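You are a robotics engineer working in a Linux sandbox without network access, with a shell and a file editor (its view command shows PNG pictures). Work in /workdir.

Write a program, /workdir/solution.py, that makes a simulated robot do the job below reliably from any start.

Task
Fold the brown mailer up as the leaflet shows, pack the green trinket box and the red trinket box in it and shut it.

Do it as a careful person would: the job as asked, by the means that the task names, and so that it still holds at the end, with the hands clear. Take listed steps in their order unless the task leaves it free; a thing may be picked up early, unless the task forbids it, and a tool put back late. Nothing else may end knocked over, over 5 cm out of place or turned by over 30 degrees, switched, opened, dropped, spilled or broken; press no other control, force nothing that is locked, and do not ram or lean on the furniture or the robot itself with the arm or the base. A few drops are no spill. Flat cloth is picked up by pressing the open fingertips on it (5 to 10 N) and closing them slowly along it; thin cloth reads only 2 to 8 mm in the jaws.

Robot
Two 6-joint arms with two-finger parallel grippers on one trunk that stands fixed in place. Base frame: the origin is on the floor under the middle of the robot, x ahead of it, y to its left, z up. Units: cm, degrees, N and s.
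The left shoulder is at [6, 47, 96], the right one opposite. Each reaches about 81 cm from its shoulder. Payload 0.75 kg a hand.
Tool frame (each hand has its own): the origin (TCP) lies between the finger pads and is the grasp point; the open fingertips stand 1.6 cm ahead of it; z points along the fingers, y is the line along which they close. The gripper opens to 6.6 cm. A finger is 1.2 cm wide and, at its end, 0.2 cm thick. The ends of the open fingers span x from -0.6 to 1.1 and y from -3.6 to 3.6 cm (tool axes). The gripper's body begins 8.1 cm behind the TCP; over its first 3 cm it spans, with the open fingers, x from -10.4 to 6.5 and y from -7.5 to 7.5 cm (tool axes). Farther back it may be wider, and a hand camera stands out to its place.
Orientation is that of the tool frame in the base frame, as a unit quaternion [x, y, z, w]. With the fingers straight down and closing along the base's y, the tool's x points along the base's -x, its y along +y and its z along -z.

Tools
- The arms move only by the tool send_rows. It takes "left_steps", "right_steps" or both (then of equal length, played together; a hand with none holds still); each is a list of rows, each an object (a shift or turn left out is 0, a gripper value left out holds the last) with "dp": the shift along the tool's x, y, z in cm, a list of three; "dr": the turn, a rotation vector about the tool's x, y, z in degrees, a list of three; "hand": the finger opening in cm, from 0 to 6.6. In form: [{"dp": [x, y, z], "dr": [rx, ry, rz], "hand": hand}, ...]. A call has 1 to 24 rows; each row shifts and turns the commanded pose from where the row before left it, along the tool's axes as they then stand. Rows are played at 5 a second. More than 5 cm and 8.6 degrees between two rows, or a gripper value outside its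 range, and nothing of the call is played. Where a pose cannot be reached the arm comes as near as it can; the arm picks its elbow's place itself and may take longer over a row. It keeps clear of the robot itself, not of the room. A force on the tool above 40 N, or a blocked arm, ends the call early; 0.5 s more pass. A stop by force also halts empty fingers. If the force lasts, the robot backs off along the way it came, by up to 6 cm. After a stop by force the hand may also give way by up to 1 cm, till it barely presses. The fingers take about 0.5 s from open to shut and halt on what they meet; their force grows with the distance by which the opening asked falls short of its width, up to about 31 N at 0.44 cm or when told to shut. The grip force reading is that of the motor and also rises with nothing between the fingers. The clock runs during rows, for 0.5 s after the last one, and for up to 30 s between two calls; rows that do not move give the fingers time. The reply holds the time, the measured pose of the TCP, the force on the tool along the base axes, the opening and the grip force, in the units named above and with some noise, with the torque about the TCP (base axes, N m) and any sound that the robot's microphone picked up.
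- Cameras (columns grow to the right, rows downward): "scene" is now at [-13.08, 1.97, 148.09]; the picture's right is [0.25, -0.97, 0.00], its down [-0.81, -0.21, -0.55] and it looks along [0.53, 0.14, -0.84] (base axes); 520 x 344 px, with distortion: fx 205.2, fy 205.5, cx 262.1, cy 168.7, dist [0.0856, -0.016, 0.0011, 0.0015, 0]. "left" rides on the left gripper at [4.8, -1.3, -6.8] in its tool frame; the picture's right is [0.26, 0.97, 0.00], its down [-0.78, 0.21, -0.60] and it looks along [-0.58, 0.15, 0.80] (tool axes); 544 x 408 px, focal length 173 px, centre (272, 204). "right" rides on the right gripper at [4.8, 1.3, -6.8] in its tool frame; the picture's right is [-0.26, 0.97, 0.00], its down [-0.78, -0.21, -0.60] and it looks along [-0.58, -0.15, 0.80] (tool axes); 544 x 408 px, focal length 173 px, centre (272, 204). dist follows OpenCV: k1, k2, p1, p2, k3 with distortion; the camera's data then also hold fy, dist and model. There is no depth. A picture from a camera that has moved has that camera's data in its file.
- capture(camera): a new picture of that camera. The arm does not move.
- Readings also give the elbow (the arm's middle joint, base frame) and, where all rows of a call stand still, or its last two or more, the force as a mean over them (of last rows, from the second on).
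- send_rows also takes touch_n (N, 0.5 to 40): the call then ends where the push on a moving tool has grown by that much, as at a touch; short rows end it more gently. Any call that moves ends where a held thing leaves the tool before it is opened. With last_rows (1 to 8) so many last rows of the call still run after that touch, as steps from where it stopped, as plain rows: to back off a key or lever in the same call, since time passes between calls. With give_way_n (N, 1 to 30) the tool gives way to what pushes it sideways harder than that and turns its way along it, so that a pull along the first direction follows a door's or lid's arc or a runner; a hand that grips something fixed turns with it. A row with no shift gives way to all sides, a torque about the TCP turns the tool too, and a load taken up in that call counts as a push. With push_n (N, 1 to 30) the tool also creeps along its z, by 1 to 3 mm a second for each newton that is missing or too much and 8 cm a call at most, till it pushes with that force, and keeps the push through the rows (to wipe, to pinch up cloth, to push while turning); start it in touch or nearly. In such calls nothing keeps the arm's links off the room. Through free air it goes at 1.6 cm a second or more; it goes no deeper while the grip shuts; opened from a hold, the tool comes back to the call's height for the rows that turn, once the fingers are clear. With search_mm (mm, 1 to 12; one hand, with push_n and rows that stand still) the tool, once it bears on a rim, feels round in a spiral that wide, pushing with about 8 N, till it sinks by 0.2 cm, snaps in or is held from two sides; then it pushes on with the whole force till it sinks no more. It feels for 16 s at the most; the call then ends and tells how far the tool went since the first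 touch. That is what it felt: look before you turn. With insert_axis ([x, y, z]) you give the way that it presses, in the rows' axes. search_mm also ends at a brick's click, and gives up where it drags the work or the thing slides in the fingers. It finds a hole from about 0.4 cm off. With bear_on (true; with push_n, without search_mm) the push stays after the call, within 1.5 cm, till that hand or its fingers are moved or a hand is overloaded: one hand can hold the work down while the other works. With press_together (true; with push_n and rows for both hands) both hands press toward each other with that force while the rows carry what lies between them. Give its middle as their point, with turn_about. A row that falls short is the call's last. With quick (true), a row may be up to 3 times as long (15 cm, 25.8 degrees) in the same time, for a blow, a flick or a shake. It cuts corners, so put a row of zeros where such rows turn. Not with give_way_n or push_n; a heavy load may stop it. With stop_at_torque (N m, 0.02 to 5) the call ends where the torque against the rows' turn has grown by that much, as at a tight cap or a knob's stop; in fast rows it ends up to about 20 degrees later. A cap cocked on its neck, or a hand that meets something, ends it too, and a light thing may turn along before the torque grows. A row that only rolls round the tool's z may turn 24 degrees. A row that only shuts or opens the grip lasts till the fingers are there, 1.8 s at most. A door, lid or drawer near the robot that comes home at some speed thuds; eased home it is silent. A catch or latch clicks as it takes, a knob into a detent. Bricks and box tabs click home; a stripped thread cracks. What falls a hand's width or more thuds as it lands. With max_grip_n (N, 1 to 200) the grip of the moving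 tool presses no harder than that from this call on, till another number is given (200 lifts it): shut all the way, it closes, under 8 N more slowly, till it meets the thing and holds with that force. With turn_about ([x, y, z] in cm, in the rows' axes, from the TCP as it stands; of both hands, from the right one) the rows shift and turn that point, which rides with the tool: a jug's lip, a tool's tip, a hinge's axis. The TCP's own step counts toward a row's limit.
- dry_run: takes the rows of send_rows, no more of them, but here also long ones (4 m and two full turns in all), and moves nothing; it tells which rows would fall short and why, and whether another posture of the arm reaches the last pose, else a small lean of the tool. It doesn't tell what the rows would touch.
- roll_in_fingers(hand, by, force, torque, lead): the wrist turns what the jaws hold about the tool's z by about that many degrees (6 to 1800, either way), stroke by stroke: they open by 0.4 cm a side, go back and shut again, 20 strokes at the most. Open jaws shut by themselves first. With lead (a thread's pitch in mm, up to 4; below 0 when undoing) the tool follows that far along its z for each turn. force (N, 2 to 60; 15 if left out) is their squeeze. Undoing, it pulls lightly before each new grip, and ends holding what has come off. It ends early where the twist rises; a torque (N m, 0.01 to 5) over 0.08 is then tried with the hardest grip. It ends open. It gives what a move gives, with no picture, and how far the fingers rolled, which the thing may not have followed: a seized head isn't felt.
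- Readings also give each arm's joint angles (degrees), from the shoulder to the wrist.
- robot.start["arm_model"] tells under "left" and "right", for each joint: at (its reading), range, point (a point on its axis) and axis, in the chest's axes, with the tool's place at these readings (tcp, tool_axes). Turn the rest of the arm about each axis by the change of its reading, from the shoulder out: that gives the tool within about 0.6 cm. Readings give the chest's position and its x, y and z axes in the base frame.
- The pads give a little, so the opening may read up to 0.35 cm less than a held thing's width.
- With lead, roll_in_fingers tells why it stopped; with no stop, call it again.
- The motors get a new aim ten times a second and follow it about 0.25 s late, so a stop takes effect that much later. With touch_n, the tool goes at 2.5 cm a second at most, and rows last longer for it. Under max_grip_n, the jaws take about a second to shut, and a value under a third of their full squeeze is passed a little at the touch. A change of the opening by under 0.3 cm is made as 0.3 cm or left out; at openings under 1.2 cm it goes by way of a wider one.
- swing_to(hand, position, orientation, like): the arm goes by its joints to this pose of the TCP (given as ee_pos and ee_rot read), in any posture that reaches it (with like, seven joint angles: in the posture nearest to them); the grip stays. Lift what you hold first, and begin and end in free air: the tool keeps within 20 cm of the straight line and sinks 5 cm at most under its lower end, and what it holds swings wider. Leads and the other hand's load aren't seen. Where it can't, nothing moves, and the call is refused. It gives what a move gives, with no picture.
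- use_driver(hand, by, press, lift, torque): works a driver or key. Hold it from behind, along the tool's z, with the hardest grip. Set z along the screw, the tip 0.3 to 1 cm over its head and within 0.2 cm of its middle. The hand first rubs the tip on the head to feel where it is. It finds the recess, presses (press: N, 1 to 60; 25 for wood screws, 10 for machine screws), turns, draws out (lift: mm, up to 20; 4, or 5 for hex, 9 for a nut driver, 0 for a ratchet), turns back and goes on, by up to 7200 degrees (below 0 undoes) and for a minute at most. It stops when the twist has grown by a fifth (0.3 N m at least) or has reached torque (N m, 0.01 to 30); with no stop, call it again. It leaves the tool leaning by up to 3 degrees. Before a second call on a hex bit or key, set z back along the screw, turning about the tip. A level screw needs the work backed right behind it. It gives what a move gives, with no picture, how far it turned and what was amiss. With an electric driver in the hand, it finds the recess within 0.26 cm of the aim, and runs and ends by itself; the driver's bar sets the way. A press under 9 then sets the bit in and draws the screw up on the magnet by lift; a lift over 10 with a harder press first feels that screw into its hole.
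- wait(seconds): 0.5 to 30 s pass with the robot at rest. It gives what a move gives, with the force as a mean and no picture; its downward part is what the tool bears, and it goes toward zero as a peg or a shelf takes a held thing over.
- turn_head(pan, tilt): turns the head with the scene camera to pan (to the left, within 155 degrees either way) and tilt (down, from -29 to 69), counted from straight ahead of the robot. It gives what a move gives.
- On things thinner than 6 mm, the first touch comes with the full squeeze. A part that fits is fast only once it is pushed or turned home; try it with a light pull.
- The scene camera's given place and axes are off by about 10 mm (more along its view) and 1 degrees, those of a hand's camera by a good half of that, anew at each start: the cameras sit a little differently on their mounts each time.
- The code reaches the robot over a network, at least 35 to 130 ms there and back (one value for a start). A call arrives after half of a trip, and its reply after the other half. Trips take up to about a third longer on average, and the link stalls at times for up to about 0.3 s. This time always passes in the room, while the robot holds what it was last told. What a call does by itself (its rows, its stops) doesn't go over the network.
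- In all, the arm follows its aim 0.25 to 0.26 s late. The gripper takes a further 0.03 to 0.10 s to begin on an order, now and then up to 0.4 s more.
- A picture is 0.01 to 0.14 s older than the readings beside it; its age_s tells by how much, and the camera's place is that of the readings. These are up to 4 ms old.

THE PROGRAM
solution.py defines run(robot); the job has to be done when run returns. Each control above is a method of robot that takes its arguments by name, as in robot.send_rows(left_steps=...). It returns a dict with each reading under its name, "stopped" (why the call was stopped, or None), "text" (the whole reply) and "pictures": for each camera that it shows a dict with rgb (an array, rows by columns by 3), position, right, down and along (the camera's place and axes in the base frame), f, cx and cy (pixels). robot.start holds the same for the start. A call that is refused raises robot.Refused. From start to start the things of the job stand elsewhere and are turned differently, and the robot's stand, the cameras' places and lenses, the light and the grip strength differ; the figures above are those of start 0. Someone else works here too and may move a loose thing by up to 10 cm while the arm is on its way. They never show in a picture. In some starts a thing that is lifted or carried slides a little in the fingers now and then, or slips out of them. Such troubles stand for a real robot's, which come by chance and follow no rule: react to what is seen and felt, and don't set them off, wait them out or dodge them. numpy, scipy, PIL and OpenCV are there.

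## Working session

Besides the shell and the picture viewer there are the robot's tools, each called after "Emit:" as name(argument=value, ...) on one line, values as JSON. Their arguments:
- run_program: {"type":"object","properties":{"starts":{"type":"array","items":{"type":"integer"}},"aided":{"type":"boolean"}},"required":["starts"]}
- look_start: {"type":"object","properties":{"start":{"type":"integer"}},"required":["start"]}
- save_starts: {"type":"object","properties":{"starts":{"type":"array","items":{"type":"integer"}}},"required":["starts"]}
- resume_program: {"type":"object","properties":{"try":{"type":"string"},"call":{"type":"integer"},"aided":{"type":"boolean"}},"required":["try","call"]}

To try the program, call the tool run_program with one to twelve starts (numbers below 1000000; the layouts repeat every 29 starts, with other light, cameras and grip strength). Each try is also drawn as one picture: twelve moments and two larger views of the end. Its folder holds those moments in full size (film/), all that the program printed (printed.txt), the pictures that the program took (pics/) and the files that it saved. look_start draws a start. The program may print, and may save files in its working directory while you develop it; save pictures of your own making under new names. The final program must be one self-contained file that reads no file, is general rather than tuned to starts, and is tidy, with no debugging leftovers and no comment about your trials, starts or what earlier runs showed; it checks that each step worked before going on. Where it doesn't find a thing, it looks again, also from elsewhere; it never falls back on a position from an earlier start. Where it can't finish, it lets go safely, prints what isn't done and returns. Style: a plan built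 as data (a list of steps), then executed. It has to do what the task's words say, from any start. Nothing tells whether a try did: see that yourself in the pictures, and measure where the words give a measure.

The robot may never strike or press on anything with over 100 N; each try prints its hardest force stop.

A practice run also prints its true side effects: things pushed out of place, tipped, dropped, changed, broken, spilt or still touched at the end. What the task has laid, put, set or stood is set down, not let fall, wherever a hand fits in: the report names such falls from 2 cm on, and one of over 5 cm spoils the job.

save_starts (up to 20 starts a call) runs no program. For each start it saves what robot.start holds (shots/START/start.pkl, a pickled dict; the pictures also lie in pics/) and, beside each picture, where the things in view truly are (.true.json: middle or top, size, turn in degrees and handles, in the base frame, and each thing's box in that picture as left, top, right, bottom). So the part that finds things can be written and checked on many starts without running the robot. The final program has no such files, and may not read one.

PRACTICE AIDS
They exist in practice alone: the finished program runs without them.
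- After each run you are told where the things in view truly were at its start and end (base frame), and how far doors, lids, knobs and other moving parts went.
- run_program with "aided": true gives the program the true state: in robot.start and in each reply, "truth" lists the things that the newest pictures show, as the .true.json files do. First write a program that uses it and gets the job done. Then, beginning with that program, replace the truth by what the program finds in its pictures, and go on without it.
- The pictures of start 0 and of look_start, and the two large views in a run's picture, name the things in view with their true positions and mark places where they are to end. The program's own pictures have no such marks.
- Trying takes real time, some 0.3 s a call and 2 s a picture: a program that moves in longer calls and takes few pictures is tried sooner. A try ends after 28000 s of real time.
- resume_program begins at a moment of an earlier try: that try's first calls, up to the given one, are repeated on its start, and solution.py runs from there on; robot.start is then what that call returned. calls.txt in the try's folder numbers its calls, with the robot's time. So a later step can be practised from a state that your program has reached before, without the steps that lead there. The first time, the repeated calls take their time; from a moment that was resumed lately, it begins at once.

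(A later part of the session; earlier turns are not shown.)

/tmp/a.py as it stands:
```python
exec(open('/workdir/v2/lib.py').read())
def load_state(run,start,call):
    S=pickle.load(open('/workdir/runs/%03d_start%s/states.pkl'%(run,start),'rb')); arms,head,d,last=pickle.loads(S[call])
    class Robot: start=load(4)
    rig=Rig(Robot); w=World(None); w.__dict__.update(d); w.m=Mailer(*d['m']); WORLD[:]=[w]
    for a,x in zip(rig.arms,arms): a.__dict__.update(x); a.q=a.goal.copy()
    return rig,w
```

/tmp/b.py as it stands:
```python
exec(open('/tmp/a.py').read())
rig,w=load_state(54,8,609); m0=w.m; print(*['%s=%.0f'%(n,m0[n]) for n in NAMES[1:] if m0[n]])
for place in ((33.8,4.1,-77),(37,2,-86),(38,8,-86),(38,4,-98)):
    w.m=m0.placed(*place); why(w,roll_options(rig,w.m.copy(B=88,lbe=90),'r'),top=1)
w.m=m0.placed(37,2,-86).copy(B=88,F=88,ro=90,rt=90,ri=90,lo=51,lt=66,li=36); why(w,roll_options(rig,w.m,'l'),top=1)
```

```bash
cd /workdir && ls && wc v2/*.py && cat b.py && cat fmt/pretty.py && cat undef.py
```

```text
__pycache__
b.py
build.sh
dev
dev_ctx8
fmt
mk.py
pics
runs
s.sh
s2.sh
shots
solution.py
start0
undef.py
v2
v2_062
v2_064
v2_068
view
   155   1402   9920 v2/arm.py
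    34    174   1375 v2/base.py
    74    887   6053 v2/board.py
    72    844   5375 v2/calib.py
    11     70    735 v2/ed.py
   216   3167  19293 v2/fold.py
   124   1317   8637 v2/hold.py
    25    311   1627 v2/kin.py
     7     18    282 v2/lib.py
   101   1346   8735 v2/lid.py
    51    385   2912 v2/main.py
    85    796   5198 v2/model.py
   139   1722  11474 v2/pack.py
   196   2061  13985 v2/plan.py
   124   1490  10043 v2/rec.py
    84   1087   7289 v2/scene.py
    82   1054   7159 v2/shift.py
   126   1217   8785 v2/sight.py
    29    452   3201 v2/steps.py
     7     42    549 v2/t_chain.py
    13     64    909 v2/t_track.py
    77   1042   6626 v2/track.py
    40    137   2215 v2/util.py
   103   1293   8059 v2/vision.py
     7    102    648 v2/x_drop.py
     5     17    117 v2/x_look.py
     9     47    368 v2/x_sab.py
    13    104    910 v2/x_swing.py
  2009  22648 152479 total
# usage: b.py [RUN:CALL ...] [stop=text] [extra=file] [detail=0] [steps=n]     RUN like 049_start4 or 49/4
import sys,pickle,base64,glob,py_compile
args=[a for a in sys.argv[1:] if '=' not in a]; kw=dict(a.split('=',1) for a in sys.argv[1:] if '=' in a)
src=''.join(open(f'/workdir/v2/{f}.py').read() for f in open('/workdir/v2/PARTS').read().split())
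for a in args:
    run,c=a.split(':'); run='%03d_start%s'%(int(run.split('/')[0]),run.split('/')[1]) if '/' in run else run
    S=pickle.load(open(f'/workdir/runs/{run}/states.pkl','rb')); call=max(k for k in S if k<=int(c)); src+='RESUME.append((%d, %r))\n'%(call,base64.b64encode(S[call])); print('resume',run,'at call',call)
if 'stop' in kw: src+='STOP = %r\n'%kw['stop']
if 'steps' in kw: src+='STEPS = [%s]\n'%kw['steps']
if 'detail' in kw: src+='DETAIL = %s\n'%kw['detail']
if 'extra' in kw: src+=open('/workdir/v2/'+kw['extra']).read()
open('/workdir/solution.py','w').write(src); py_compile.compile('/workdir/solution.py',doraise=True)
"""AST pretty printer with line wrapping."""
import ast, functools, textwrap
WIDTH = 120
class Doc:
    def __init__(s, kind, parts, open='', close='', weight=0.0):
        s.kind, s.parts, s.open, s.close, s.weight = kind, parts, open, close, weight
        s.flat = open + (' ' if kind != 'seq' else '').join(map(flat, parts)) + close; s.memo = {}
def flat(d): return d if isinstance(d, str) else d.flat
def seq(*parts):
    out = []
    for p in parts: out += p.parts if isinstance(p, Doc) and p.kind == 'seq' else [p]
    return Doc('seq', out)
def bracket(open, items, close, weight=0.0, last=''): return Doc('bracket', [seq(x, ',' if i < len(items) - 1 else last) for i, x in enumerate(items)], open, close, weight)
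def chain(items, weight=0.0): return Doc('chain', items, weight=weight)
def paren(d): return Doc('bracket', d.parts, '(', ')', d.weight) if isinstance(d, Doc) and d.kind == 'chain' else Doc('bracket', [d], '(', ')')
def end(col, text): return len(text) - text.rfind('\n') - 1 if '\n' in text else col + len(text)
def over(col): return 100 * max(0, col - WIDTH)
def lay(d, col, indent, trail, free, depth=0):
    """(cost, text). indent: of the line we are on; free: inside brackets."""
    if isinstance(d, str) or col + len(d.flat) + trail <= WIDTH: return over(col + len(flat(d)) + trail), flat(d)
    return broken(d, col, indent, trail, free, depth)
def broken(d, col, indent, trail, free, depth):
    key = col, indent, trail, free, depth
    if key in d.memo: return d.memo[key]
    options = [(over(col + len(d.flat) + trail), d.flat)]
    if d.kind == 'seq':
        for i, p in enumerate(d.parts):
            if isinstance(p, str): continue
            head = ''.join(map(flat, d.parts[:i])); rest = Doc('seq', d.parts[i + 1:])
            if col + len(head) > WIDTH: break
            for keep in {len(rest.flat) + trail, next((n + 1 for n, c in enumerate(rest.flat) if c in '(['), len(rest.flat) + trail)}:
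                c1, t1 = broken(p, col + len(head), indent, keep, free, depth); at = end(col, head + t1)
                line = t1.rsplit('\n', 1)[-1]; c2, t2 = lay(rest, at, len(line) - len(line.lstrip()) if '\n' in t1 else indent, trail, free, depth)
                options.append((c1 + c2 + 0.15 * (len(rest.flat) > 3) + 0.6 * ('\n' in t1 and '\n' in t2), head + t1 + t2))
    elif d.kind == 'chain':
        if free: options.append(fill(d, col, col, indent, trail, True, depth))
        else: options.append(broken(Doc('seq', [x for p in d.parts for x in (' ', *seq(p).parts)][1:]), col, indent, trail, False, depth))
    elif d.parts:
        at = col + len(d.open); c, t = fill(d, at, at, indent, trail + len(d.close), True, depth); options.append((c + max(0, at - 56) / 14, d.open + t + d.close))
        at = indent + 4 + HEADER[0] * (depth == 0); c, t = fill(d, at, at, at, trail + len(d.close), True, depth)
        if col > at + 4: options.append((c + 1.45 + 0.35 * depth, d.open + '\n' + ' ' * at + t + d.close))
    d.memo[key] = best = min(options, key=lambda o: o[0])
    return best
HEADER = [0]
def fill(d, col, margin, indent, trail, free, depth):
    best = None
    for each in (False, True) if 1 < len(d.parts) < 7 else (False,):
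        cost, text, at, line_indent, must = 0.02 * each, '', col, indent, False
        for i, p in enumerate(d.parts):
            keep = trail if i == len(d.parts) - 1 else 0
            if i:
                if not must and not each and at + 1 + len(flat(p)) + keep <= WIDTH: text += ' '; at += 1
                else:
                    if not must and not each and keep == trail and i == len(d.parts) - 1 and at < 66 and margin + len(flat(p)) + keep > WIDTH:
                        c, t = lay(p, at + 1, line_indent, keep, True, depth + 1)
                        if not best or cost + c + 0.3 < best[0]: best = cost + c + 0.3, text + ' ' + t
                    text += '\n' + ' ' * margin; at = line_indent = margin; cost += 1 + 0.35 * depth + d.weight
            c, t = lay(p, at, max(line_indent, margin - 4) if len(d.parts) > 1 else line_indent, keep, True, depth + (len(d.parts) > 1)); cost += c; text += t; at = end(at, t); must = '\n' in t
        if not best or cost < best[0] - 1e-9 or (each and d.weight < 0 and cost < best[0] + 0.05): best = cost, text
    return best
BIN = {ast.BitOr: ('|', 7), ast.BitXor: ('^', 8), ast.BitAnd: ('&', 9), ast.LShift: ('<<', 10), ast.RShift: ('>>', 10), ast.Add: ('+', 11), ast.Sub: ('-', 11), ast.Mult: ('*', 12), ast.Div: ('/', 12),
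       ast.FloorDiv: ('//', 12), ast.Mod: ('%', 12), ast.MatMult: ('@', 12), ast.Pow: ('**', 14)}
CMP = {ast.Eq: '==', ast.NotEq: '!=', ast.Lt: '<', ast.LtE: '<=', ast.Gt: '>', ast.GtE: '>=', ast.Is: 'is', ast.IsNot: 'is not', ast.In: 'in', ast.NotIn: 'not in'}
def expr(n, least=1):
    d, level = raw(n); return paren(d) if level < least else d
def bare(n):
    """A tuple without its brackets."""
    if isinstance(n, ast.Tuple) and len(n.elts) > 1: return chain([seq(expr(x), ',' * (i < len(n.elts) - 1)) for i, x in enumerate(n.elts)], -0.05)
    return expr(n)
def clauses(gens):
    return [x for g in gens for x in (seq('for ', bare(g.target), ' in ', expr(g.iter, 3)), *(seq('if ', expr(c, 3)) for c in g.ifs))]
def params(a):
    plain = a.posonlyargs + a.args; defaults = [None] * (len(plain) - len(a.defaults)) + a.defaults
    one = lambda p, d: p.arg if d is None else seq(p.arg + '=', expr(d))
    return ([one(p, d) for p, d in zip(plain, defaults)] + (['*' + a.vararg.arg] if a.vararg else ['*'] * bool(a.kwonlyargs)) + [one(p, d) for p, d in zip(a.kwonlyargs, a.kw_defaults)] + (['**' + a.kwarg.arg] if a.kwarg else []))
def raw(n):
    t = type(n)
    if t is ast.Name: return n.id, 20
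    if t is ast.Constant: return getattr(n, 'spelt', None) or ('...' if n.value is ... else repr(n.value)), 20
    if t is ast.JoinedStr: return ast.unparse(n), 20
    if t is ast.Attribute: return seq(expr(n.value, 16), '.' + n.attr), 16
    if t is ast.Starred: return seq('*', expr(n.value, 7)), 20
    if t is ast.Subscript:
        s = n.slice; return seq(expr(n.value, 16), bracket('[', [expr(x) for x in (s.elts if isinstance(s, ast.Tuple) and len(s.elts) > 1 else [s])], ']', 0 if ast.unparse(n.value) in ('np.r_', 'np.c_') else 2.0)), 16
    if t is ast.Slice: return seq(*([expr(n.lower)] if n.lower else []), ':', *([expr(n.upper)] if n.upper else []), *([':', expr(n.step)] if n.step else [])), 20
    if t is ast.Call:
        if len(n.args) == 1 and not n.keywords and isinstance(n.args[0], ast.GeneratorExp): return seq(expr(n.func, 16), expr(n.args[0])), 16
        return seq(expr(n.func, 16), bracket('(', [expr(x) for x in n.args] + [seq(k.arg + '=' if k.arg else '**', expr(k.value)) for k in n.keywords], ')', 0.1)), 16
    if t is ast.Tuple: return bracket('(', [expr(x) for x in n.elts], ')', last=',' * (len(n.elts) == 1)), 20
    if t is ast.List: return bracket('[', [expr(x) for x in n.elts], ']'), 20
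    if t is ast.Set: return bracket('{', [expr(x) for x in n.elts], '}'), 20
    if t is ast.Dict: return bracket('{', [seq('**', expr(v, 7)) if k is None else seq(expr(k), ': ', expr(v)) for k, v in zip(n.keys, n.values)], '}'), 20
    if t in (ast.ListComp, ast.SetComp, ast.GeneratorExp, ast.DictComp):
        o, c = {ast.ListComp: '[]', ast.GeneratorExp: '()'}.get(t, '{}')
        return Doc('bracket', [seq(expr(n.key), ': ', expr(n.value)) if t is ast.DictComp else expr(n.elt)] + clauses(n.generators), o, c, -0.15), 20
    if t is ast.Lambda:
        ps = params(n.args); return seq('lambda' + ' ' * bool(ps) + ', '.join(map(flat, ps)) + ': ', expr(n.body)), 1
    if t is ast.IfExp: return chain([expr(n.body, 3), seq('if ', expr(n.test, 3)), seq('else ', expr(n.orelse, 1))]), 2
    if t is ast.BoolOp:
        word, level = ('or', 3) if isinstance(n.op, ast.Or) else ('and', 4)
        return chain([seq(word + ' ' if i else '', expr(x, 5)) for i, x in enumerate(n.values)]), level
    if t is ast.UnaryOp:
        if isinstance(n.op, ast.Not): return seq('not ', expr(n.operand, 5)), 5
        return seq({ast.USub: '-', ast.UAdd: '+', ast.Invert: '~'}[type(n.op)], expr(n.operand, 13)), 13
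    if t is ast.Compare: return chain([expr(n.left, 7)] + [seq(CMP[type(o)] + ' ', expr(x, 7)) for o, x in zip(n.ops, n.comparators)], 0.3), 6
    if t is ast.BinOp:
        sign, level = BIN[type(n.op)]
        if level == 14: return seq(expr(n.left, 15), ' ** ', expr(n.right, 13)), 14
        items = []
        while isinstance(n, ast.BinOp) and BIN[type(n.op)][1] == level: items.insert(0, seq(BIN[type(n.op)][0] + ' ', expr(n.right, level + 1))); n = n.left
        return chain([expr(n, level)] + items, 0.1 + 0.15 * (level == 12)), level
    if t is ast.Yield: return (seq('yield ', bare(n.value)) if n.value else 'yield'), 0
    if t is ast.YieldFrom: return seq('yield from ', expr(n.value)), 0
    if t is ast.NamedExpr: return seq(expr(n.target), ' := ', expr(n.value)), 0
    raise TypeError(t)
def line(indent, head, d='', tail='', header=False):
    HEADER[0] = 4 * header; col = indent + len(head); options = [lay(d, col, indent, len(tail), False)]
    if isinstance(d, Doc) and d.kind == 'chain' and head and col + len(d.flat) + len(tail) > WIDTH:
        c, t = lay(paren(d), col, indent, len(tail), False); options.append((c - 0.1, t))
    return (' ' * indent + head + min(options, key=lambda o: o[0])[1] + tail).split('\n')
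def docstring(text, indent):
    pad = ' ' * indent
    if len(pad + text) + 6 <= WIDTH and '\n' not in text: return [f'{pad}"""{text}"""']
    paragraphs = [' '.join(p.split()) for p in text.strip().split('\n\n')]
    if len(paragraphs) == 1 and '. ' in paragraphs[0]:
        first, rest = paragraphs[0].split('. ', 1)
        if len(pad + first) + 4 <= WIDTH: paragraphs = [first + '.', rest]
    out = []
    for i, p in enumerate(paragraphs): out += [''] * bool(i) + textwrap.wrap('"""' * (not i) + p, WIDTH, initial_indent=pad, subsequent_indent=pad)
    return out + [pad + '"""']
def is_doc(n): return isinstance(n, ast.Expr) and isinstance(n.value, ast.Constant) and isinstance(n.value.value, str)
def block(body, indent, top=False):
    out = []; definition = (ast.FunctionDef, ast.ClassDef)
    for i, n in enumerate(body):
        notes = getattr(n, 'notes', []); before = body[i - 1] if i else None; section = any(x.startswith('---') for x in notes)
        if i:
            if isinstance(n, definition) or isinstance(before, definition) or section: out += [''] * (2 if top else 0 if is_doc(before) and not getattr(n, 'method', 0) else 1)
            elif top and (notes or getattr(n, 'gap', 0) or is_doc(before)): out.append('')
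        for x in notes:
            if x.startswith('---'): out += [('# ' + x + ' ').ljust(WIDTH, '-'), ''] + [''] * (isinstance(n, definition) and len(notes) == 1)
            else: out += textwrap.wrap(x, WIDTH, initial_indent=' ' * indent + '# ', subsequent_indent=' ' * indent + '# ')
        out += statement(n, indent)
    return out
def statement(n, indent):
    t = type(n); pad = ' ' * indent; inner = lambda body: block(body, indent + 4)
    if is_doc(n): return docstring(n.value.value, indent)
    if t is ast.Expr:
        v = n.value
        if isinstance(v, ast.Yield): return line(indent, 'yield ', bare(v.value))
        return line(indent, '', expr(v, 0))
    if t is ast.Assign:
        head = ''.join(flat(bare(x)) + ' = ' for x in n.targets); unpack = isinstance(n.targets[0], ast.Tuple)
        if getattr(n, 'one_each', 0): return [pad + head + '['] + [x for e in n.value.elts for x in line(indent + 4, '', expr(e), ',')] + [pad + ']']
        return line(indent, head, bare(n.value) if unpack or indent else expr(n.value))
    if t is ast.AugAssign: return line(indent, flat(expr(n.target)) + ' ' + BIN[type(n.op)][0] + '= ', expr(n.value))
    if t is ast.Return:
        if getattr(n, 'one_each', 0): return [pad + 'return ['] + [x for e in n.value.elts for x in line(indent + 4, '', expr(e), ',')] + [pad + ']']
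        return line(indent, 'return ', bare(n.value)) if n.value else [pad + 'return']
    if t is ast.Raise: return line(indent, 'raise ', expr(n.exc), ' from ' + flat(expr(n.cause)) if n.cause else '') if n.exc else [pad + 'raise']
    if t in (ast.Pass, ast.Break, ast.Continue, ast.Nonlocal, ast.Global, ast.ImportFrom, ast.Delete): return [pad + ast.unparse(n)]
    if t is ast.Import: return [pad + ast.unparse(n)]
    if t is ast.If:
        out = line(indent, 'if ', expr(n.test), ':', True) + inner(n.body)
        while len(n.orelse) == 1 and isinstance(n.orelse[0], ast.If): n = n.orelse[0]; out += line(indent, 'elif ', expr(n.test), ':', True) + inner(n.body)
        return out + ([pad + 'else:'] + inner(n.orelse) if n.orelse else [])
    if t in (ast.For, ast.While):
        head = line(indent, 'for ' + flat(bare(n.target)) + ' in ', expr(n.iter), ':', True) if t is ast.For else line(indent, 'while ', expr(n.test), ':', True)
        return head + inner(n.body) + ([pad + 'else:'] + inner(n.orelse) if n.orelse else [])
    if t is ast.With: return [pad + 'with ' + ', '.join(map(ast.unparse, n.items)) + ':'] + inner(n.body)
    if t is ast.Try:
        out = [pad + 'try:'] + inner(n.body)
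        for h in n.handlers: out += [pad + 'except' + (' ' + flat(expr(h.type)) if h.type else '') + (' as ' + h.name if h.name else '') + ':'] + inner(h.body)
        return out + ([pad + 'else:'] + inner(n.orelse) if n.orelse else []) + ([pad + 'finally:'] + inner(n.finalbody) if n.finalbody else [])
    deco = [pad + '@' + flat(expr(d)) for d in n.decorator_list]
    if t is ast.FunctionDef: return deco + line(indent, 'def ' + n.name, bracket('(', params(n.args), ')'), ':', True) + inner(n.body)
    if t is ast.ClassDef:
        for x in n.body: x.method = 1
        return deco + [pad + 'class ' + n.name + ('(' + ', '.join(flat(expr(b)) for b in n.bases) + ')' if n.bases else '') + ':'] + inner(n.body)
    raise TypeError(t)
def source(tree): return '\n'.join(block(tree.body, 0, True)) + '\n'
import sys, dis, builtins, types
src=open(sys.argv[1] if len(sys.argv)>1 else '/workdir/solution.py').read(); code=compile(src,'s','exec'); ns={}; exec(code,ns); used=set()
def walk(c):
    for i in dis.get_instructions(c):
        if i.opname in('LOAD_GLOBAL','LOAD_NAME'):
            used.add(i.argval)
            if i.argval not in ns and not hasattr(builtins,i.argval) and not i.argval.startswith('__'): print('UNDEFINED',i.argval,c.co_name)
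    for k in c.co_consts:
        if isinstance(k,types.CodeType): walk(k)
walk(code); print('unused',[n for n in ns if n not in used and not n.startswith('__')])
```

```bash
cd /workdir/v2 && cat base.py kin.py model.py vision.py
```

```text
import collections
import contextlib
import copy
import functools
import heapq
import itertools
import math
import re
import numpy as np
import cv2
from scipy.spatial.distance import cdist
from scipy.spatial.transform import Rotation as Rot

def unit(v):
    v = np.asarray(v, float); return v / np.linalg.norm(v)
def frame(z, y=None, x=None):
    z = unit(z)
    if y is not None:
        y = unit(np.asarray(y, float) - z * np.dot(y, z)); x = np.cross(y, z)
    else:
        x = unit(np.asarray(x, float) - z * np.dot(x, z)); y = np.cross(z, x)
    return np.column_stack([x, y, z])
def rv(R): return np.degrees(cv2.Rodrigues(np.ascontiguousarray(R))[0].ravel()) if 0 < np.trace(R) < 2.999 else Rot.from_matrix(R).as_rotvec(degrees=True)
def rot(v): return cv2.Rodrigues(np.radians(np.asarray(v, float)))[0]
def Rz(a): return rot([0, 0, a])
def ortho(M):
    u, _, vt = np.linalg.svd(M); return u @ vt
def sind(a): return math.sin(math.radians(a))
def cosd(a): return math.cos(math.radians(a))
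UP = np.array([0, 0, 1.0])
CAM_R = {'left': ortho(np.array([[0.26, 0.97, 0], [-0.78, 0.21, -0.6], [-0.58, 0.15, 0.8]]).T),
         'right': ortho(np.array([[-0.26, 0.97, 0], [-0.78, -0.21, -0.6], [-0.58, -0.15, 0.8]]).T)}
CAM_P = {'left': np.array([4.8, -1.3, -6.8]), 'right': np.array([4.8, 1.3, -6.8])}
SH = {'left': np.array([6, 47, 96.]), 'right': np.array([6, -47, 96.])}

SIGN = {'left': -1.0, 'right': 1.0}
R_TOOL = np.array([[0, 0, 1.], [0, 1, 0], [-1, 0, 0]])
UPPER, BEND, FORE, HAND = 30.594, 11.31, 30.0, 19.97
def _r(ax, a):
    c, s = math.cos(math.radians(a)), math.sin(math.radians(a))
    if ax == 0: return np.array([[1, 0, 0], [0, c, -s], [0, s, c]])
    if ax == 1: return np.array([[c, 0, s], [0, 1, 0], [-s, 0, c]])
    return np.array([[c, -s, 0], [s, c, 0], [0, 0, 1]])
def chain(h, q):
    s = SIGN[h]; A = _r(2, s * q[0]); B = A @ _r(1, q[1] + BEND); C = A @ _r(1, q[1] + q[2] - 90)
    D = C @ _r(0, s * q[3]); E = D @ _r(1, q[4]); F = E @ _r(0, s * q[5])
    el = SH[h] + UPPER * B[:, 2]; wr = el + FORE * C[:, 0]; p = wr + HAND * E[:, 0]
    axes = np.array([s * A[:, 2], A[:, 1], A[:, 1], s * C[:, 0], D[:, 1], s * E[:, 0]])
    return p, F @ R_TOOL, axes, np.array([SH[h], SH[h], el, wr, wr, wr])
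def ik(h, p, R):
    s = SIGN[h]; w = np.asarray(p) - HAND * R[:, 2] - SH[h]; r = math.hypot(w[0], w[1]); d = math.hypot(r, w[2])
    c = (d * d - UPPER ** 2 - FORE ** 2) / (2 * UPPER * FORE)
    if abs(c) > 1: return None
    e = math.acos(c); a = math.atan2(r, w[2]) - math.atan2(FORE * math.sin(e), UPPER + FORE * math.cos(e))
    head = math.degrees(math.atan2(w[1], w[0])); q1 = math.degrees(a) - BEND; q2 = math.degrees(e) + BEND
    W = (_r(2, head) @ _r(1, q1 + q2 - 90)).T @ R @ R_TOOL.T
    return np.array([s * head, q1, q2, s * math.degrees(math.atan2(W[1, 0], -W[2, 0])), math.degrees(math.acos(max(-1, min(1, W[0, 0])))), s * math.degrees(math.atan2(W[0, 1], W[0, 2]))])
def joints(rep, h):
    j = rep[h + '_joint angles']; return np.array(j[:2] + j[3:], float)

TABLE_Z, THICK = 74.0, 0.28
TRINKET, BOARD = np.array([2.2, 3.2, 1.15]), np.array([7.0, 6.0, 0.3])
def _arc(cx, cy, r, a0, a1, n):
    return [(cx + r * math.cos(a), cy + r * math.sin(a)) for a in np.radians(np.linspace(a0, a1, n))]
def _sym(half):
    return half + [(-x, y) for x, y in half[::-1]]
def _panels():
    P = {'floor': (None, None, None, _sym([(8.33, -5.65), (8.33, 5.65)])),
         'F': ('floor', (0, -5.65), (-1, 0), _sym(_arc(0, -10.97, 1.0, 80, 0, 4) + [(8.05, -10.97), (8.05, -5.65)])),
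         'B': ('floor', (0, 5.65), (1, 0), _sym([(8.05, 5.65), (8.05, 10.94)])),
         'L': ('B', (0, 10.94), (1, 0), _sym([(7.22, 10.94), (7.22, 21.91)])),
         'T': ('L', (0, 21.91), (1, 0), _sym([(6.72, 21.91)] + _arc(4.85, 24.83, 1.87, 0, 90, 5)))}
    ear = [(8.0, 5.98), (12.9, 5.98), (13.35, 6.4), (13.35, 9.2), (10.8, 10.6), (8.0, 10.75)]
    tab = [(19.57, 1.9), (19.9, 2.05), (19.9, 3.8), (19.57, 3.95), (19.57, 5.08), (14.3, 5.35)]
    for side, s in (('l', -1), ('r', 1)):
        for name, parent, x, poly in (
                ('fe', 'F', 8.0, [(x, -y) for x, y in ear[::-1]]), ('be', 'B', 8.0, ear),
                ('o', 'floor', 8.33, [(8.33, -5.65), (9.0, -5.8), (13.63, -5.8), (13.63, 5.8), (9.0, 5.8), (8.33, 5.65)]),
                ('t', side + 'o', 13.63, [(13.63, -5.35), (14.3, -5.35), (14.3, 5.35), (13.63, 5.35)]),
                ('i', side + 't', 14.3, [(x, -y) for x, y in tab[::-1]] + tab),
                ('w', 'L', 7.2, [(7.2, 11.2), (8.3, 11.65), (9.5, 12.6), (10.5, 14.0), (11.6, 15.9), (11.6, 19.85), (7.2, 21.3)])):
            P[side + name] = (parent, (s * x, 0), (0, -s), [(s * u, v) for u, v in poly][::s])
    return P
PANELS = _panels()
NAMES = list(PANELS)
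IDX = {n: i for i, n in enumerate(NAMES)}
SLOTS = [[(sx * x, sy * y) for x, y in ((7.47, 1.8), (7.47, 4.2), (7.95, 4.2), (7.95, 1.8))][::sx * sy] for sx in (1, -1) for sy in (1, -1)]
LINEAGE = np.zeros((len(NAMES), len(NAMES)), bool)
for _n in NAMES[1:]:
    LINEAGE[IDX[_n]] = LINEAGE[IDX[PANELS[_n][0]]]; LINEAGE[IDX[_n], IDX[_n]] = True
def _rim(step=0.45):
    pts, out, owner = [], [], []
    for k, poly in [(IDX[n], PANELS[n][3]) for n in NAMES] + [(0, s) for s in SLOTS]:
        for a, b in zip(np.array(poly), np.roll(poly, -1, 0)):
            L = np.linalg.norm(b - a); n = int(L / step)
            for i in range(n if L > 0.5 else 0):
                pts.append(a + (b - a) * (i + 0.5) / n); out.append([(b - a)[1] / L, -(b - a)[0] / L]); owner.append(k)
    pts, out, n = np.array(pts), np.array(out), len(pts)
    face = np.repeat([1.0, -1.0], n)
    return np.c_[np.tile(pts, (2, 1)), face * THICK / 2], np.c_[np.tile(out, (2, 1)), 0 * face], face, np.tile(owner, 2)
RIM, RIM_OUT, RIM_FACE, RIM_OWNER = _rim()
LABELS = np.full((840, 840), -1, np.int16)
for _k, _poly in [(IDX[n], PANELS[n][3]) for n in NAMES] + [(-1, s) for s in SLOTS]:
    cv2.fillPoly(LABELS, [np.round((np.array(_poly) + [21, 13]) * 20 * 16).astype(np.int32)], _k, shift=4)

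class Mailer:
    """Place of the floor panel and the angle of each crease (0 is flat)."""
    def __init__(s, pos, R, ang=None):
        s.pos = np.array(pos, float); s.R = np.array(R, float); s.ang = np.zeros(len(NAMES)) if ang is None else np.array(ang, float); s.known = {}
    def copy(s, **ang):
        m = Mailer(s.pos, s.R, s.ang)
        for n, a in ang.items(): m[n] = a
        return m
    def __getitem__(s, n): return s.ang[IDX[n]]
    def __setitem__(s, n, a): s.ang[IDX[n]] = a
    @property
    def yaw(s): return math.degrees(math.atan2(s.R[1, 0], s.R[0, 0]))
    def memo(s):
        key = (s.pos.tobytes(), s.R.tobytes(), s.ang.tobytes())
        if s.known.get('key') != key: s.known = {'key': key}
        return s.known
    def frames(s):
        """For each panel: its turn and shift from the flat blank, and its crease's axis and a point on that."""
        if 'frames' in s.memo(): return s.known['frames']
        n = len(NAMES); R = np.zeros((n, 3, 3)); t = np.zeros((n, 3)); ax = np.zeros((n, 3)); pv = np.zeros((n, 3))
        R[0], t[0] = s.R, s.pos
        for k in range(1, n):
            parent, p, a, _ = PANELS[NAMES[k]]; j = IDX[parent]; p = np.array([*p, 0.0]); a = np.array([*a, 0.0])
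            R[k] = R[j] @ (_r(0, a[0] * s.ang[k]) if a[0] else _r(1, a[1] * s.ang[k]))
            pv[k] = R[j] @ p + t[j]; t[k] = pv[k] - R[k] @ p; ax[k] = R[j] @ a
        s.known['frames'] = R, t, ax, pv
        return R, t, ax, pv
    def at(s, name, x, y, z=0.0):
        R, t, _, _ = s.frames(); return R[IDX[name]] @ [x, y, z] + t[IDX[name]]
    def axes(s, name): return s.frames()[0][IDX[name]]
    def placed(s, x, y, yaw): return Mailer([x, y, s.pos[2]], Rz(yaw), s.ang)

def cast(frames, eye, rays):
    """Depth and number of the first panel that each ray meets."""
    R, t = frames[:2]; o = np.einsum('kji,kj->ki', R, eye - t); d = np.einsum('kji,nj->kni', R, rays)
    z = -o[:, None, 2] / np.where(abs(d[..., 2]) < 1e-9, 1e-9, d[..., 2])
    u = np.clip((o[:, None, :2] + d[..., :2] * z[..., None] + [21, 13]) * 20 + 0.5, 0, 839).astype(int)
    z = np.where((LABELS[u[..., 1], u[..., 0]] == np.arange(len(R))[:, None]) & (z > 0), z, np.inf)
    return z.min(0), z.argmin(0)

TABLE_HUE = np.array([-0.33, 0.08], np.float32)
FINGER = np.array([[1.491, 1.47, -1.5], [0.863, 0.174, 1.516], [0.863, 0, 1.516], [-0.096, 0, 1.491], [-1.675, 0.429, -3.0]])
def sample(img, uv):
    uv = np.asarray(uv, np.float32); flat = uv.reshape(-1, uv.shape[-2], 2) if uv.ndim > 2 else uv[None]
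    out = cv2.remap(img, flat[..., 0], flat[..., 1], cv2.INTER_LINEAR, borderMode=cv2.BORDER_REPLICATE)
    return out.reshape(uv.shape[:-1] + img.shape[2:])
def ramp(x, a, b): return np.clip((x - a) / (b - a), 0, 1)
def chroma(rgb):
    g = np.log(cv2.GaussianBlur(rgb.astype(np.float32), (0, 0), 0.7) + 4)
    return np.dstack([g[..., 0] - g[..., 1], g[..., 1] - g[..., 2]])

class View:
    """A picture with the place of its camera."""
    def __init__(s, pic, eye, axes):
        s.rgb = pic['rgb']; s.eye = np.array(eye, float); s.axes = np.array(axes, float)
        s.f = np.array([pic['f'], pic.get('fy', pic['f'])]); s.c = np.array([pic['cx'], pic['cy']]) - 0.5
        s.dist = pic.get('dist'); s.eye0, s.axes0 = s.eye.copy(), s.axes.copy()
        s.info = np.diag(1 / np.array([1.5] * 3 + [4.0] * 3) ** 2)
        s.img = cv2.GaussianBlur(s.rgb.astype(np.float32), (0, 0), 0.5); s.hidden = np.zeros(s.rgb.shape[:2], np.uint8)
    def project(s, X):
        x = (np.asarray(X) - s.eye) @ s.axes; u = x[..., :2] / np.maximum(x[..., 2:], 0.05)
        if s.dist is not None:
            k1, k2, p1, p2, k3 = s.dist; a, b = u[..., 0], u[..., 1]; r = np.minimum(a * a + b * b, 3.0); k = 1 + r * (k1 + r * (k2 + r * k3))
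            u = np.stack([a * k + 2 * p1 * a * b + p2 * (r + 2 * a * a), b * k + p1 * (r + 2 * b * b) + 2 * p2 * a * b], -1)
        return s.c + s.f * u
    def classify(s):
        """How much each pixel looks like card, like something behind it, like the green table; the table gives the white balance."""
        c = chroma(s.rgb); s.lum = lum = s.img.mean(-1); seen = 1.0 - s.hidden; table = (c[..., 0] < -0.18) & (lum > 30) & (s.hidden == 0)
        s.hue = c = c - (np.median(c[table], 0) - TABLE_HUE if table.sum() > 500 else 0); s.bright = np.percentile(lum[table], 80) if table.sum() > 500 else 120.0
        card = ramp(c[..., 0], 0.0, 0.1) * ramp(c[..., 1], 0.05, 0.14) * ramp(c[..., 0], 0.7, 0.55) * ramp(lum, 8, 16)
        green = ramp(c[..., 0], -0.1, -0.22) * ramp(c[..., 1], -0.12, -0.04) * ramp(lum, 8, 14)
        pale = ramp(lum / s.bright, 0.55, 0.75) * ramp(c[..., 0], 0.1, 0.04)
        s.kind = (np.dstack([card, np.maximum(green, pale), green]) * seen[..., None]).astype(np.float32)
    def inside(s, u, margin=4):
        h, w = s.rgb.shape[:2]
        return (u[..., 0] > margin) & (u[..., 0] < w - 1 - margin) & (u[..., 1] > margin) & (u[..., 1] < h - 1 - margin)

def rim_points(frames, ix):
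    R, t = frames[:2]; k = RIM_OWNER[ix]
    return np.einsum('nij,nj->ni', R[k], RIM[ix]) + t[k]
def outline(v, frames):
    """The card's visible contour: rim numbers, pixels, outward normals and whether more card lies behind."""
    R = frames[0][RIM_OWNER]; X = rim_points(frames, slice(None)); d = X - v.eye; z = d @ v.axes[:, 2]
    out = np.einsum('nij,nj->ni', R, RIM_OUT); up = R[:, :, 2] * RIM_FACE[:, None]; u = v.project(X)
    ix = np.flatnonzero(((d * out).sum(1) * (d * up).sum(1) < 0) & (z > 1.5) & v.inside(u))
    X, d, z, u, out, up = X[ix], d[ix], z[ix], u[ix], out[ix], up[ix]
    tang = np.cross(up, out); side = np.cross(d, tang); side /= np.linalg.norm(side, axis=1)[:, None] + 1e-9
    side *= np.sign((side * (out + up)).sum(1))[:, None]
    t2 = v.project(X + 0.02 * tang) - u; length = np.linalg.norm(t2, axis=1) + 1e-9; n = np.c_[t2[:, 1], -t2[:, 0]] / length[:, None]
    n *= np.sign((n * (v.project(X + 0.02 * side) - u)).sum(1))[:, None]
    px = (z / v.f[0])[:, None]; rays = np.vstack([d, d + side * px * 2.5])
    depth, panel = cast(frames, v.eye, rays); m = len(ix); dist = np.linalg.norm(d, axis=1)
    gap = (depth[m:] - 1) * dist; behind = np.isfinite(gap)
    ok = ((depth[:m] - 1) * dist > -0.25) & (gap > 0.7) & (length > 0.04)
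    return ix[ok], u[ok], n[ok], behind[ok]
def edge_scores(v, u, n, behind, reach):
    """How much each place along the normals n through the pixels u looks like an edge of the card, and the colours there."""
    s = np.arange(-reach - 3, reach + 4.0); P = u[:, None] + n[:, None] * s[:, None]; t = np.c_[-n[:, 1], n[:, 0]][:, None]
    rgb = sum(sample(v.img, P + k * t) for k in (-1.2, 0, 1.2)) / 3; kind = sample(v.kind, P) * v.inside(P, 0)[..., None]
    before = lambda a: (a[:, 1:-5] + a[:, 2:-4]) / 2; after = lambda a: (a[:, 4:-2] + a[:, 5:-1]) / 2
    card, back = kind[..., 0], kind[..., 1]; lum = np.log(rgb.mean(-1) + 6)
    step = abs(after(lum) - before(lum)); both = np.minimum(before(card), after(card))
    score = np.where(behind[:, None], both * step / (step + 0.1), before(card) * after(back))
    return score * (1 - 0.4 * (s[3:-3] / (reach + 0.5)) ** 2), rgb
def find_edges(v, frames, reach, inner=True, skip=None):
    """The card's edges near the model's contour: rim numbers, pixels, normals and weights."""
    ix, u, n, behind = outline(v, frames); keep = (inner | ~behind) & (True if skip is None else ~skip[RIM_OWNER[ix]])
    ix, u, n, behind = ix[keep], u[keep], n[keep], behind[keep]
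    if len(ix) == 0: return ix, u, n, np.zeros(0)
    score, rgb = edge_scores(v, u, n, behind, reach); k = score.argmax(1); i = np.arange(len(k))
    win = rgb[i[:, None], k[:, None] + np.arange(7)]; dc = win[:, 5:].mean(1) - win[:, :2].mean(1)
    g = np.maximum((np.diff(win, axis=1) * dc[:, None]).sum(-1), 0); g = np.maximum(g - 0.15 * g.max(1, keepdims=True), 0)
    off = k - reach + (g * (np.arange(6) - 2.5)).sum(1) / (g.sum(1) + 1e-6)
    w = np.where(behind, 0.3, 1) * ramp(score[i, k], 0.25, 0.6); ok = w > 0
    return ix[ok], (u + n * off[:, None])[ok], n[ok], w[ok]

def fit(m, views, spread, reaches=(12, 8, 5, 3, 3), move=(1.0, 3.0), lift=(0.02, 0.1), inner=True, skip=None):
    """Fit the mailer and the cameras' places to the edges in the views. Returns the mailer and its covariance."""
    m0, m = m, m.copy(); n = len(NAMES); size = 5 + n + 6 * len(views); deg = math.pi / 180
    sd = np.r_[move[0], move[0], lift[0], lift[1], lift[1], move[1], [spread.get(k, spread.get('*', 0.01)) for k in NAMES[1:]]]
    for reach in reaches:
        frames = m.frames(); found = [find_edges(v, frames, reach, inner and reach < 9, skip) for v in views]
        for it in range(3):
            frames = m.frames(); H = np.zeros((size, size)); g = np.zeros(size); own = np.arange(5 + n)
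            H[own, own] = 1 / sd ** 2; g[own] = np.r_[m.pos - m0.pos, rv(m.R @ m0.R.T), (m.ang - m0.ang)[1:]] / sd ** 2
            for j, (v, (ix, target, normal, w)) in enumerate(zip(views, found)):
                cam = 5 + n + 6 * j + np.arange(6); H[np.ix_(cam, cam)] += v.info
                g[cam] += v.info @ np.r_[v.eye - v.eye0, rv(v.axes @ v.axes0.T)]
                v.support = 0.0; v.hits = np.zeros(n)
                if len(ix) == 0: continue
                X = rim_points(frames, ix); u = v.project(X); r = ((u - target) * normal).sum(1)
                G = np.stack([((v.project(X + 0.01 * e) - u) * normal).sum(1) * 100 for e in np.eye(3)], 1)
                hinge = (np.cross(X[:, None] - frames[3][None, 1:], G[:, None]) * frames[2][None, 1:]).sum(-1) * LINEAGE[RIM_OWNER[ix], 1:]
                J = np.c_[G, np.cross(X - m.pos, G) * deg, hinge * deg, -G, -np.cross(X - v.eye, G) * deg]
                scale = max(0.8, reach / 3.5); W = w / (1 + (r / scale) ** 2) ** 2 / (1.2 * scale ** 0.5) ** 2
                both = np.r_[own, cam]; H[np.ix_(both, both)] += J.T @ (J * W[:, None]); g[both] += J.T @ (W * r)
                v.hits = np.bincount(RIM_OWNER[ix], w * (abs(r) < 1.2), n); v.support = float(v.hits.sum())
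            d = -np.linalg.solve(H, g)
            m.pos += d[:3]; m.R = rot(d[3:6]) @ m.R; m.ang[1:] += d[6:5 + n]
            for v, e in zip(views, d[5 + n:].reshape(-1, 6)):
                v.eye = v.eye + e[:3]; v.axes = rot(e[3:]) @ v.axes
    return m, np.linalg.inv(H)
```

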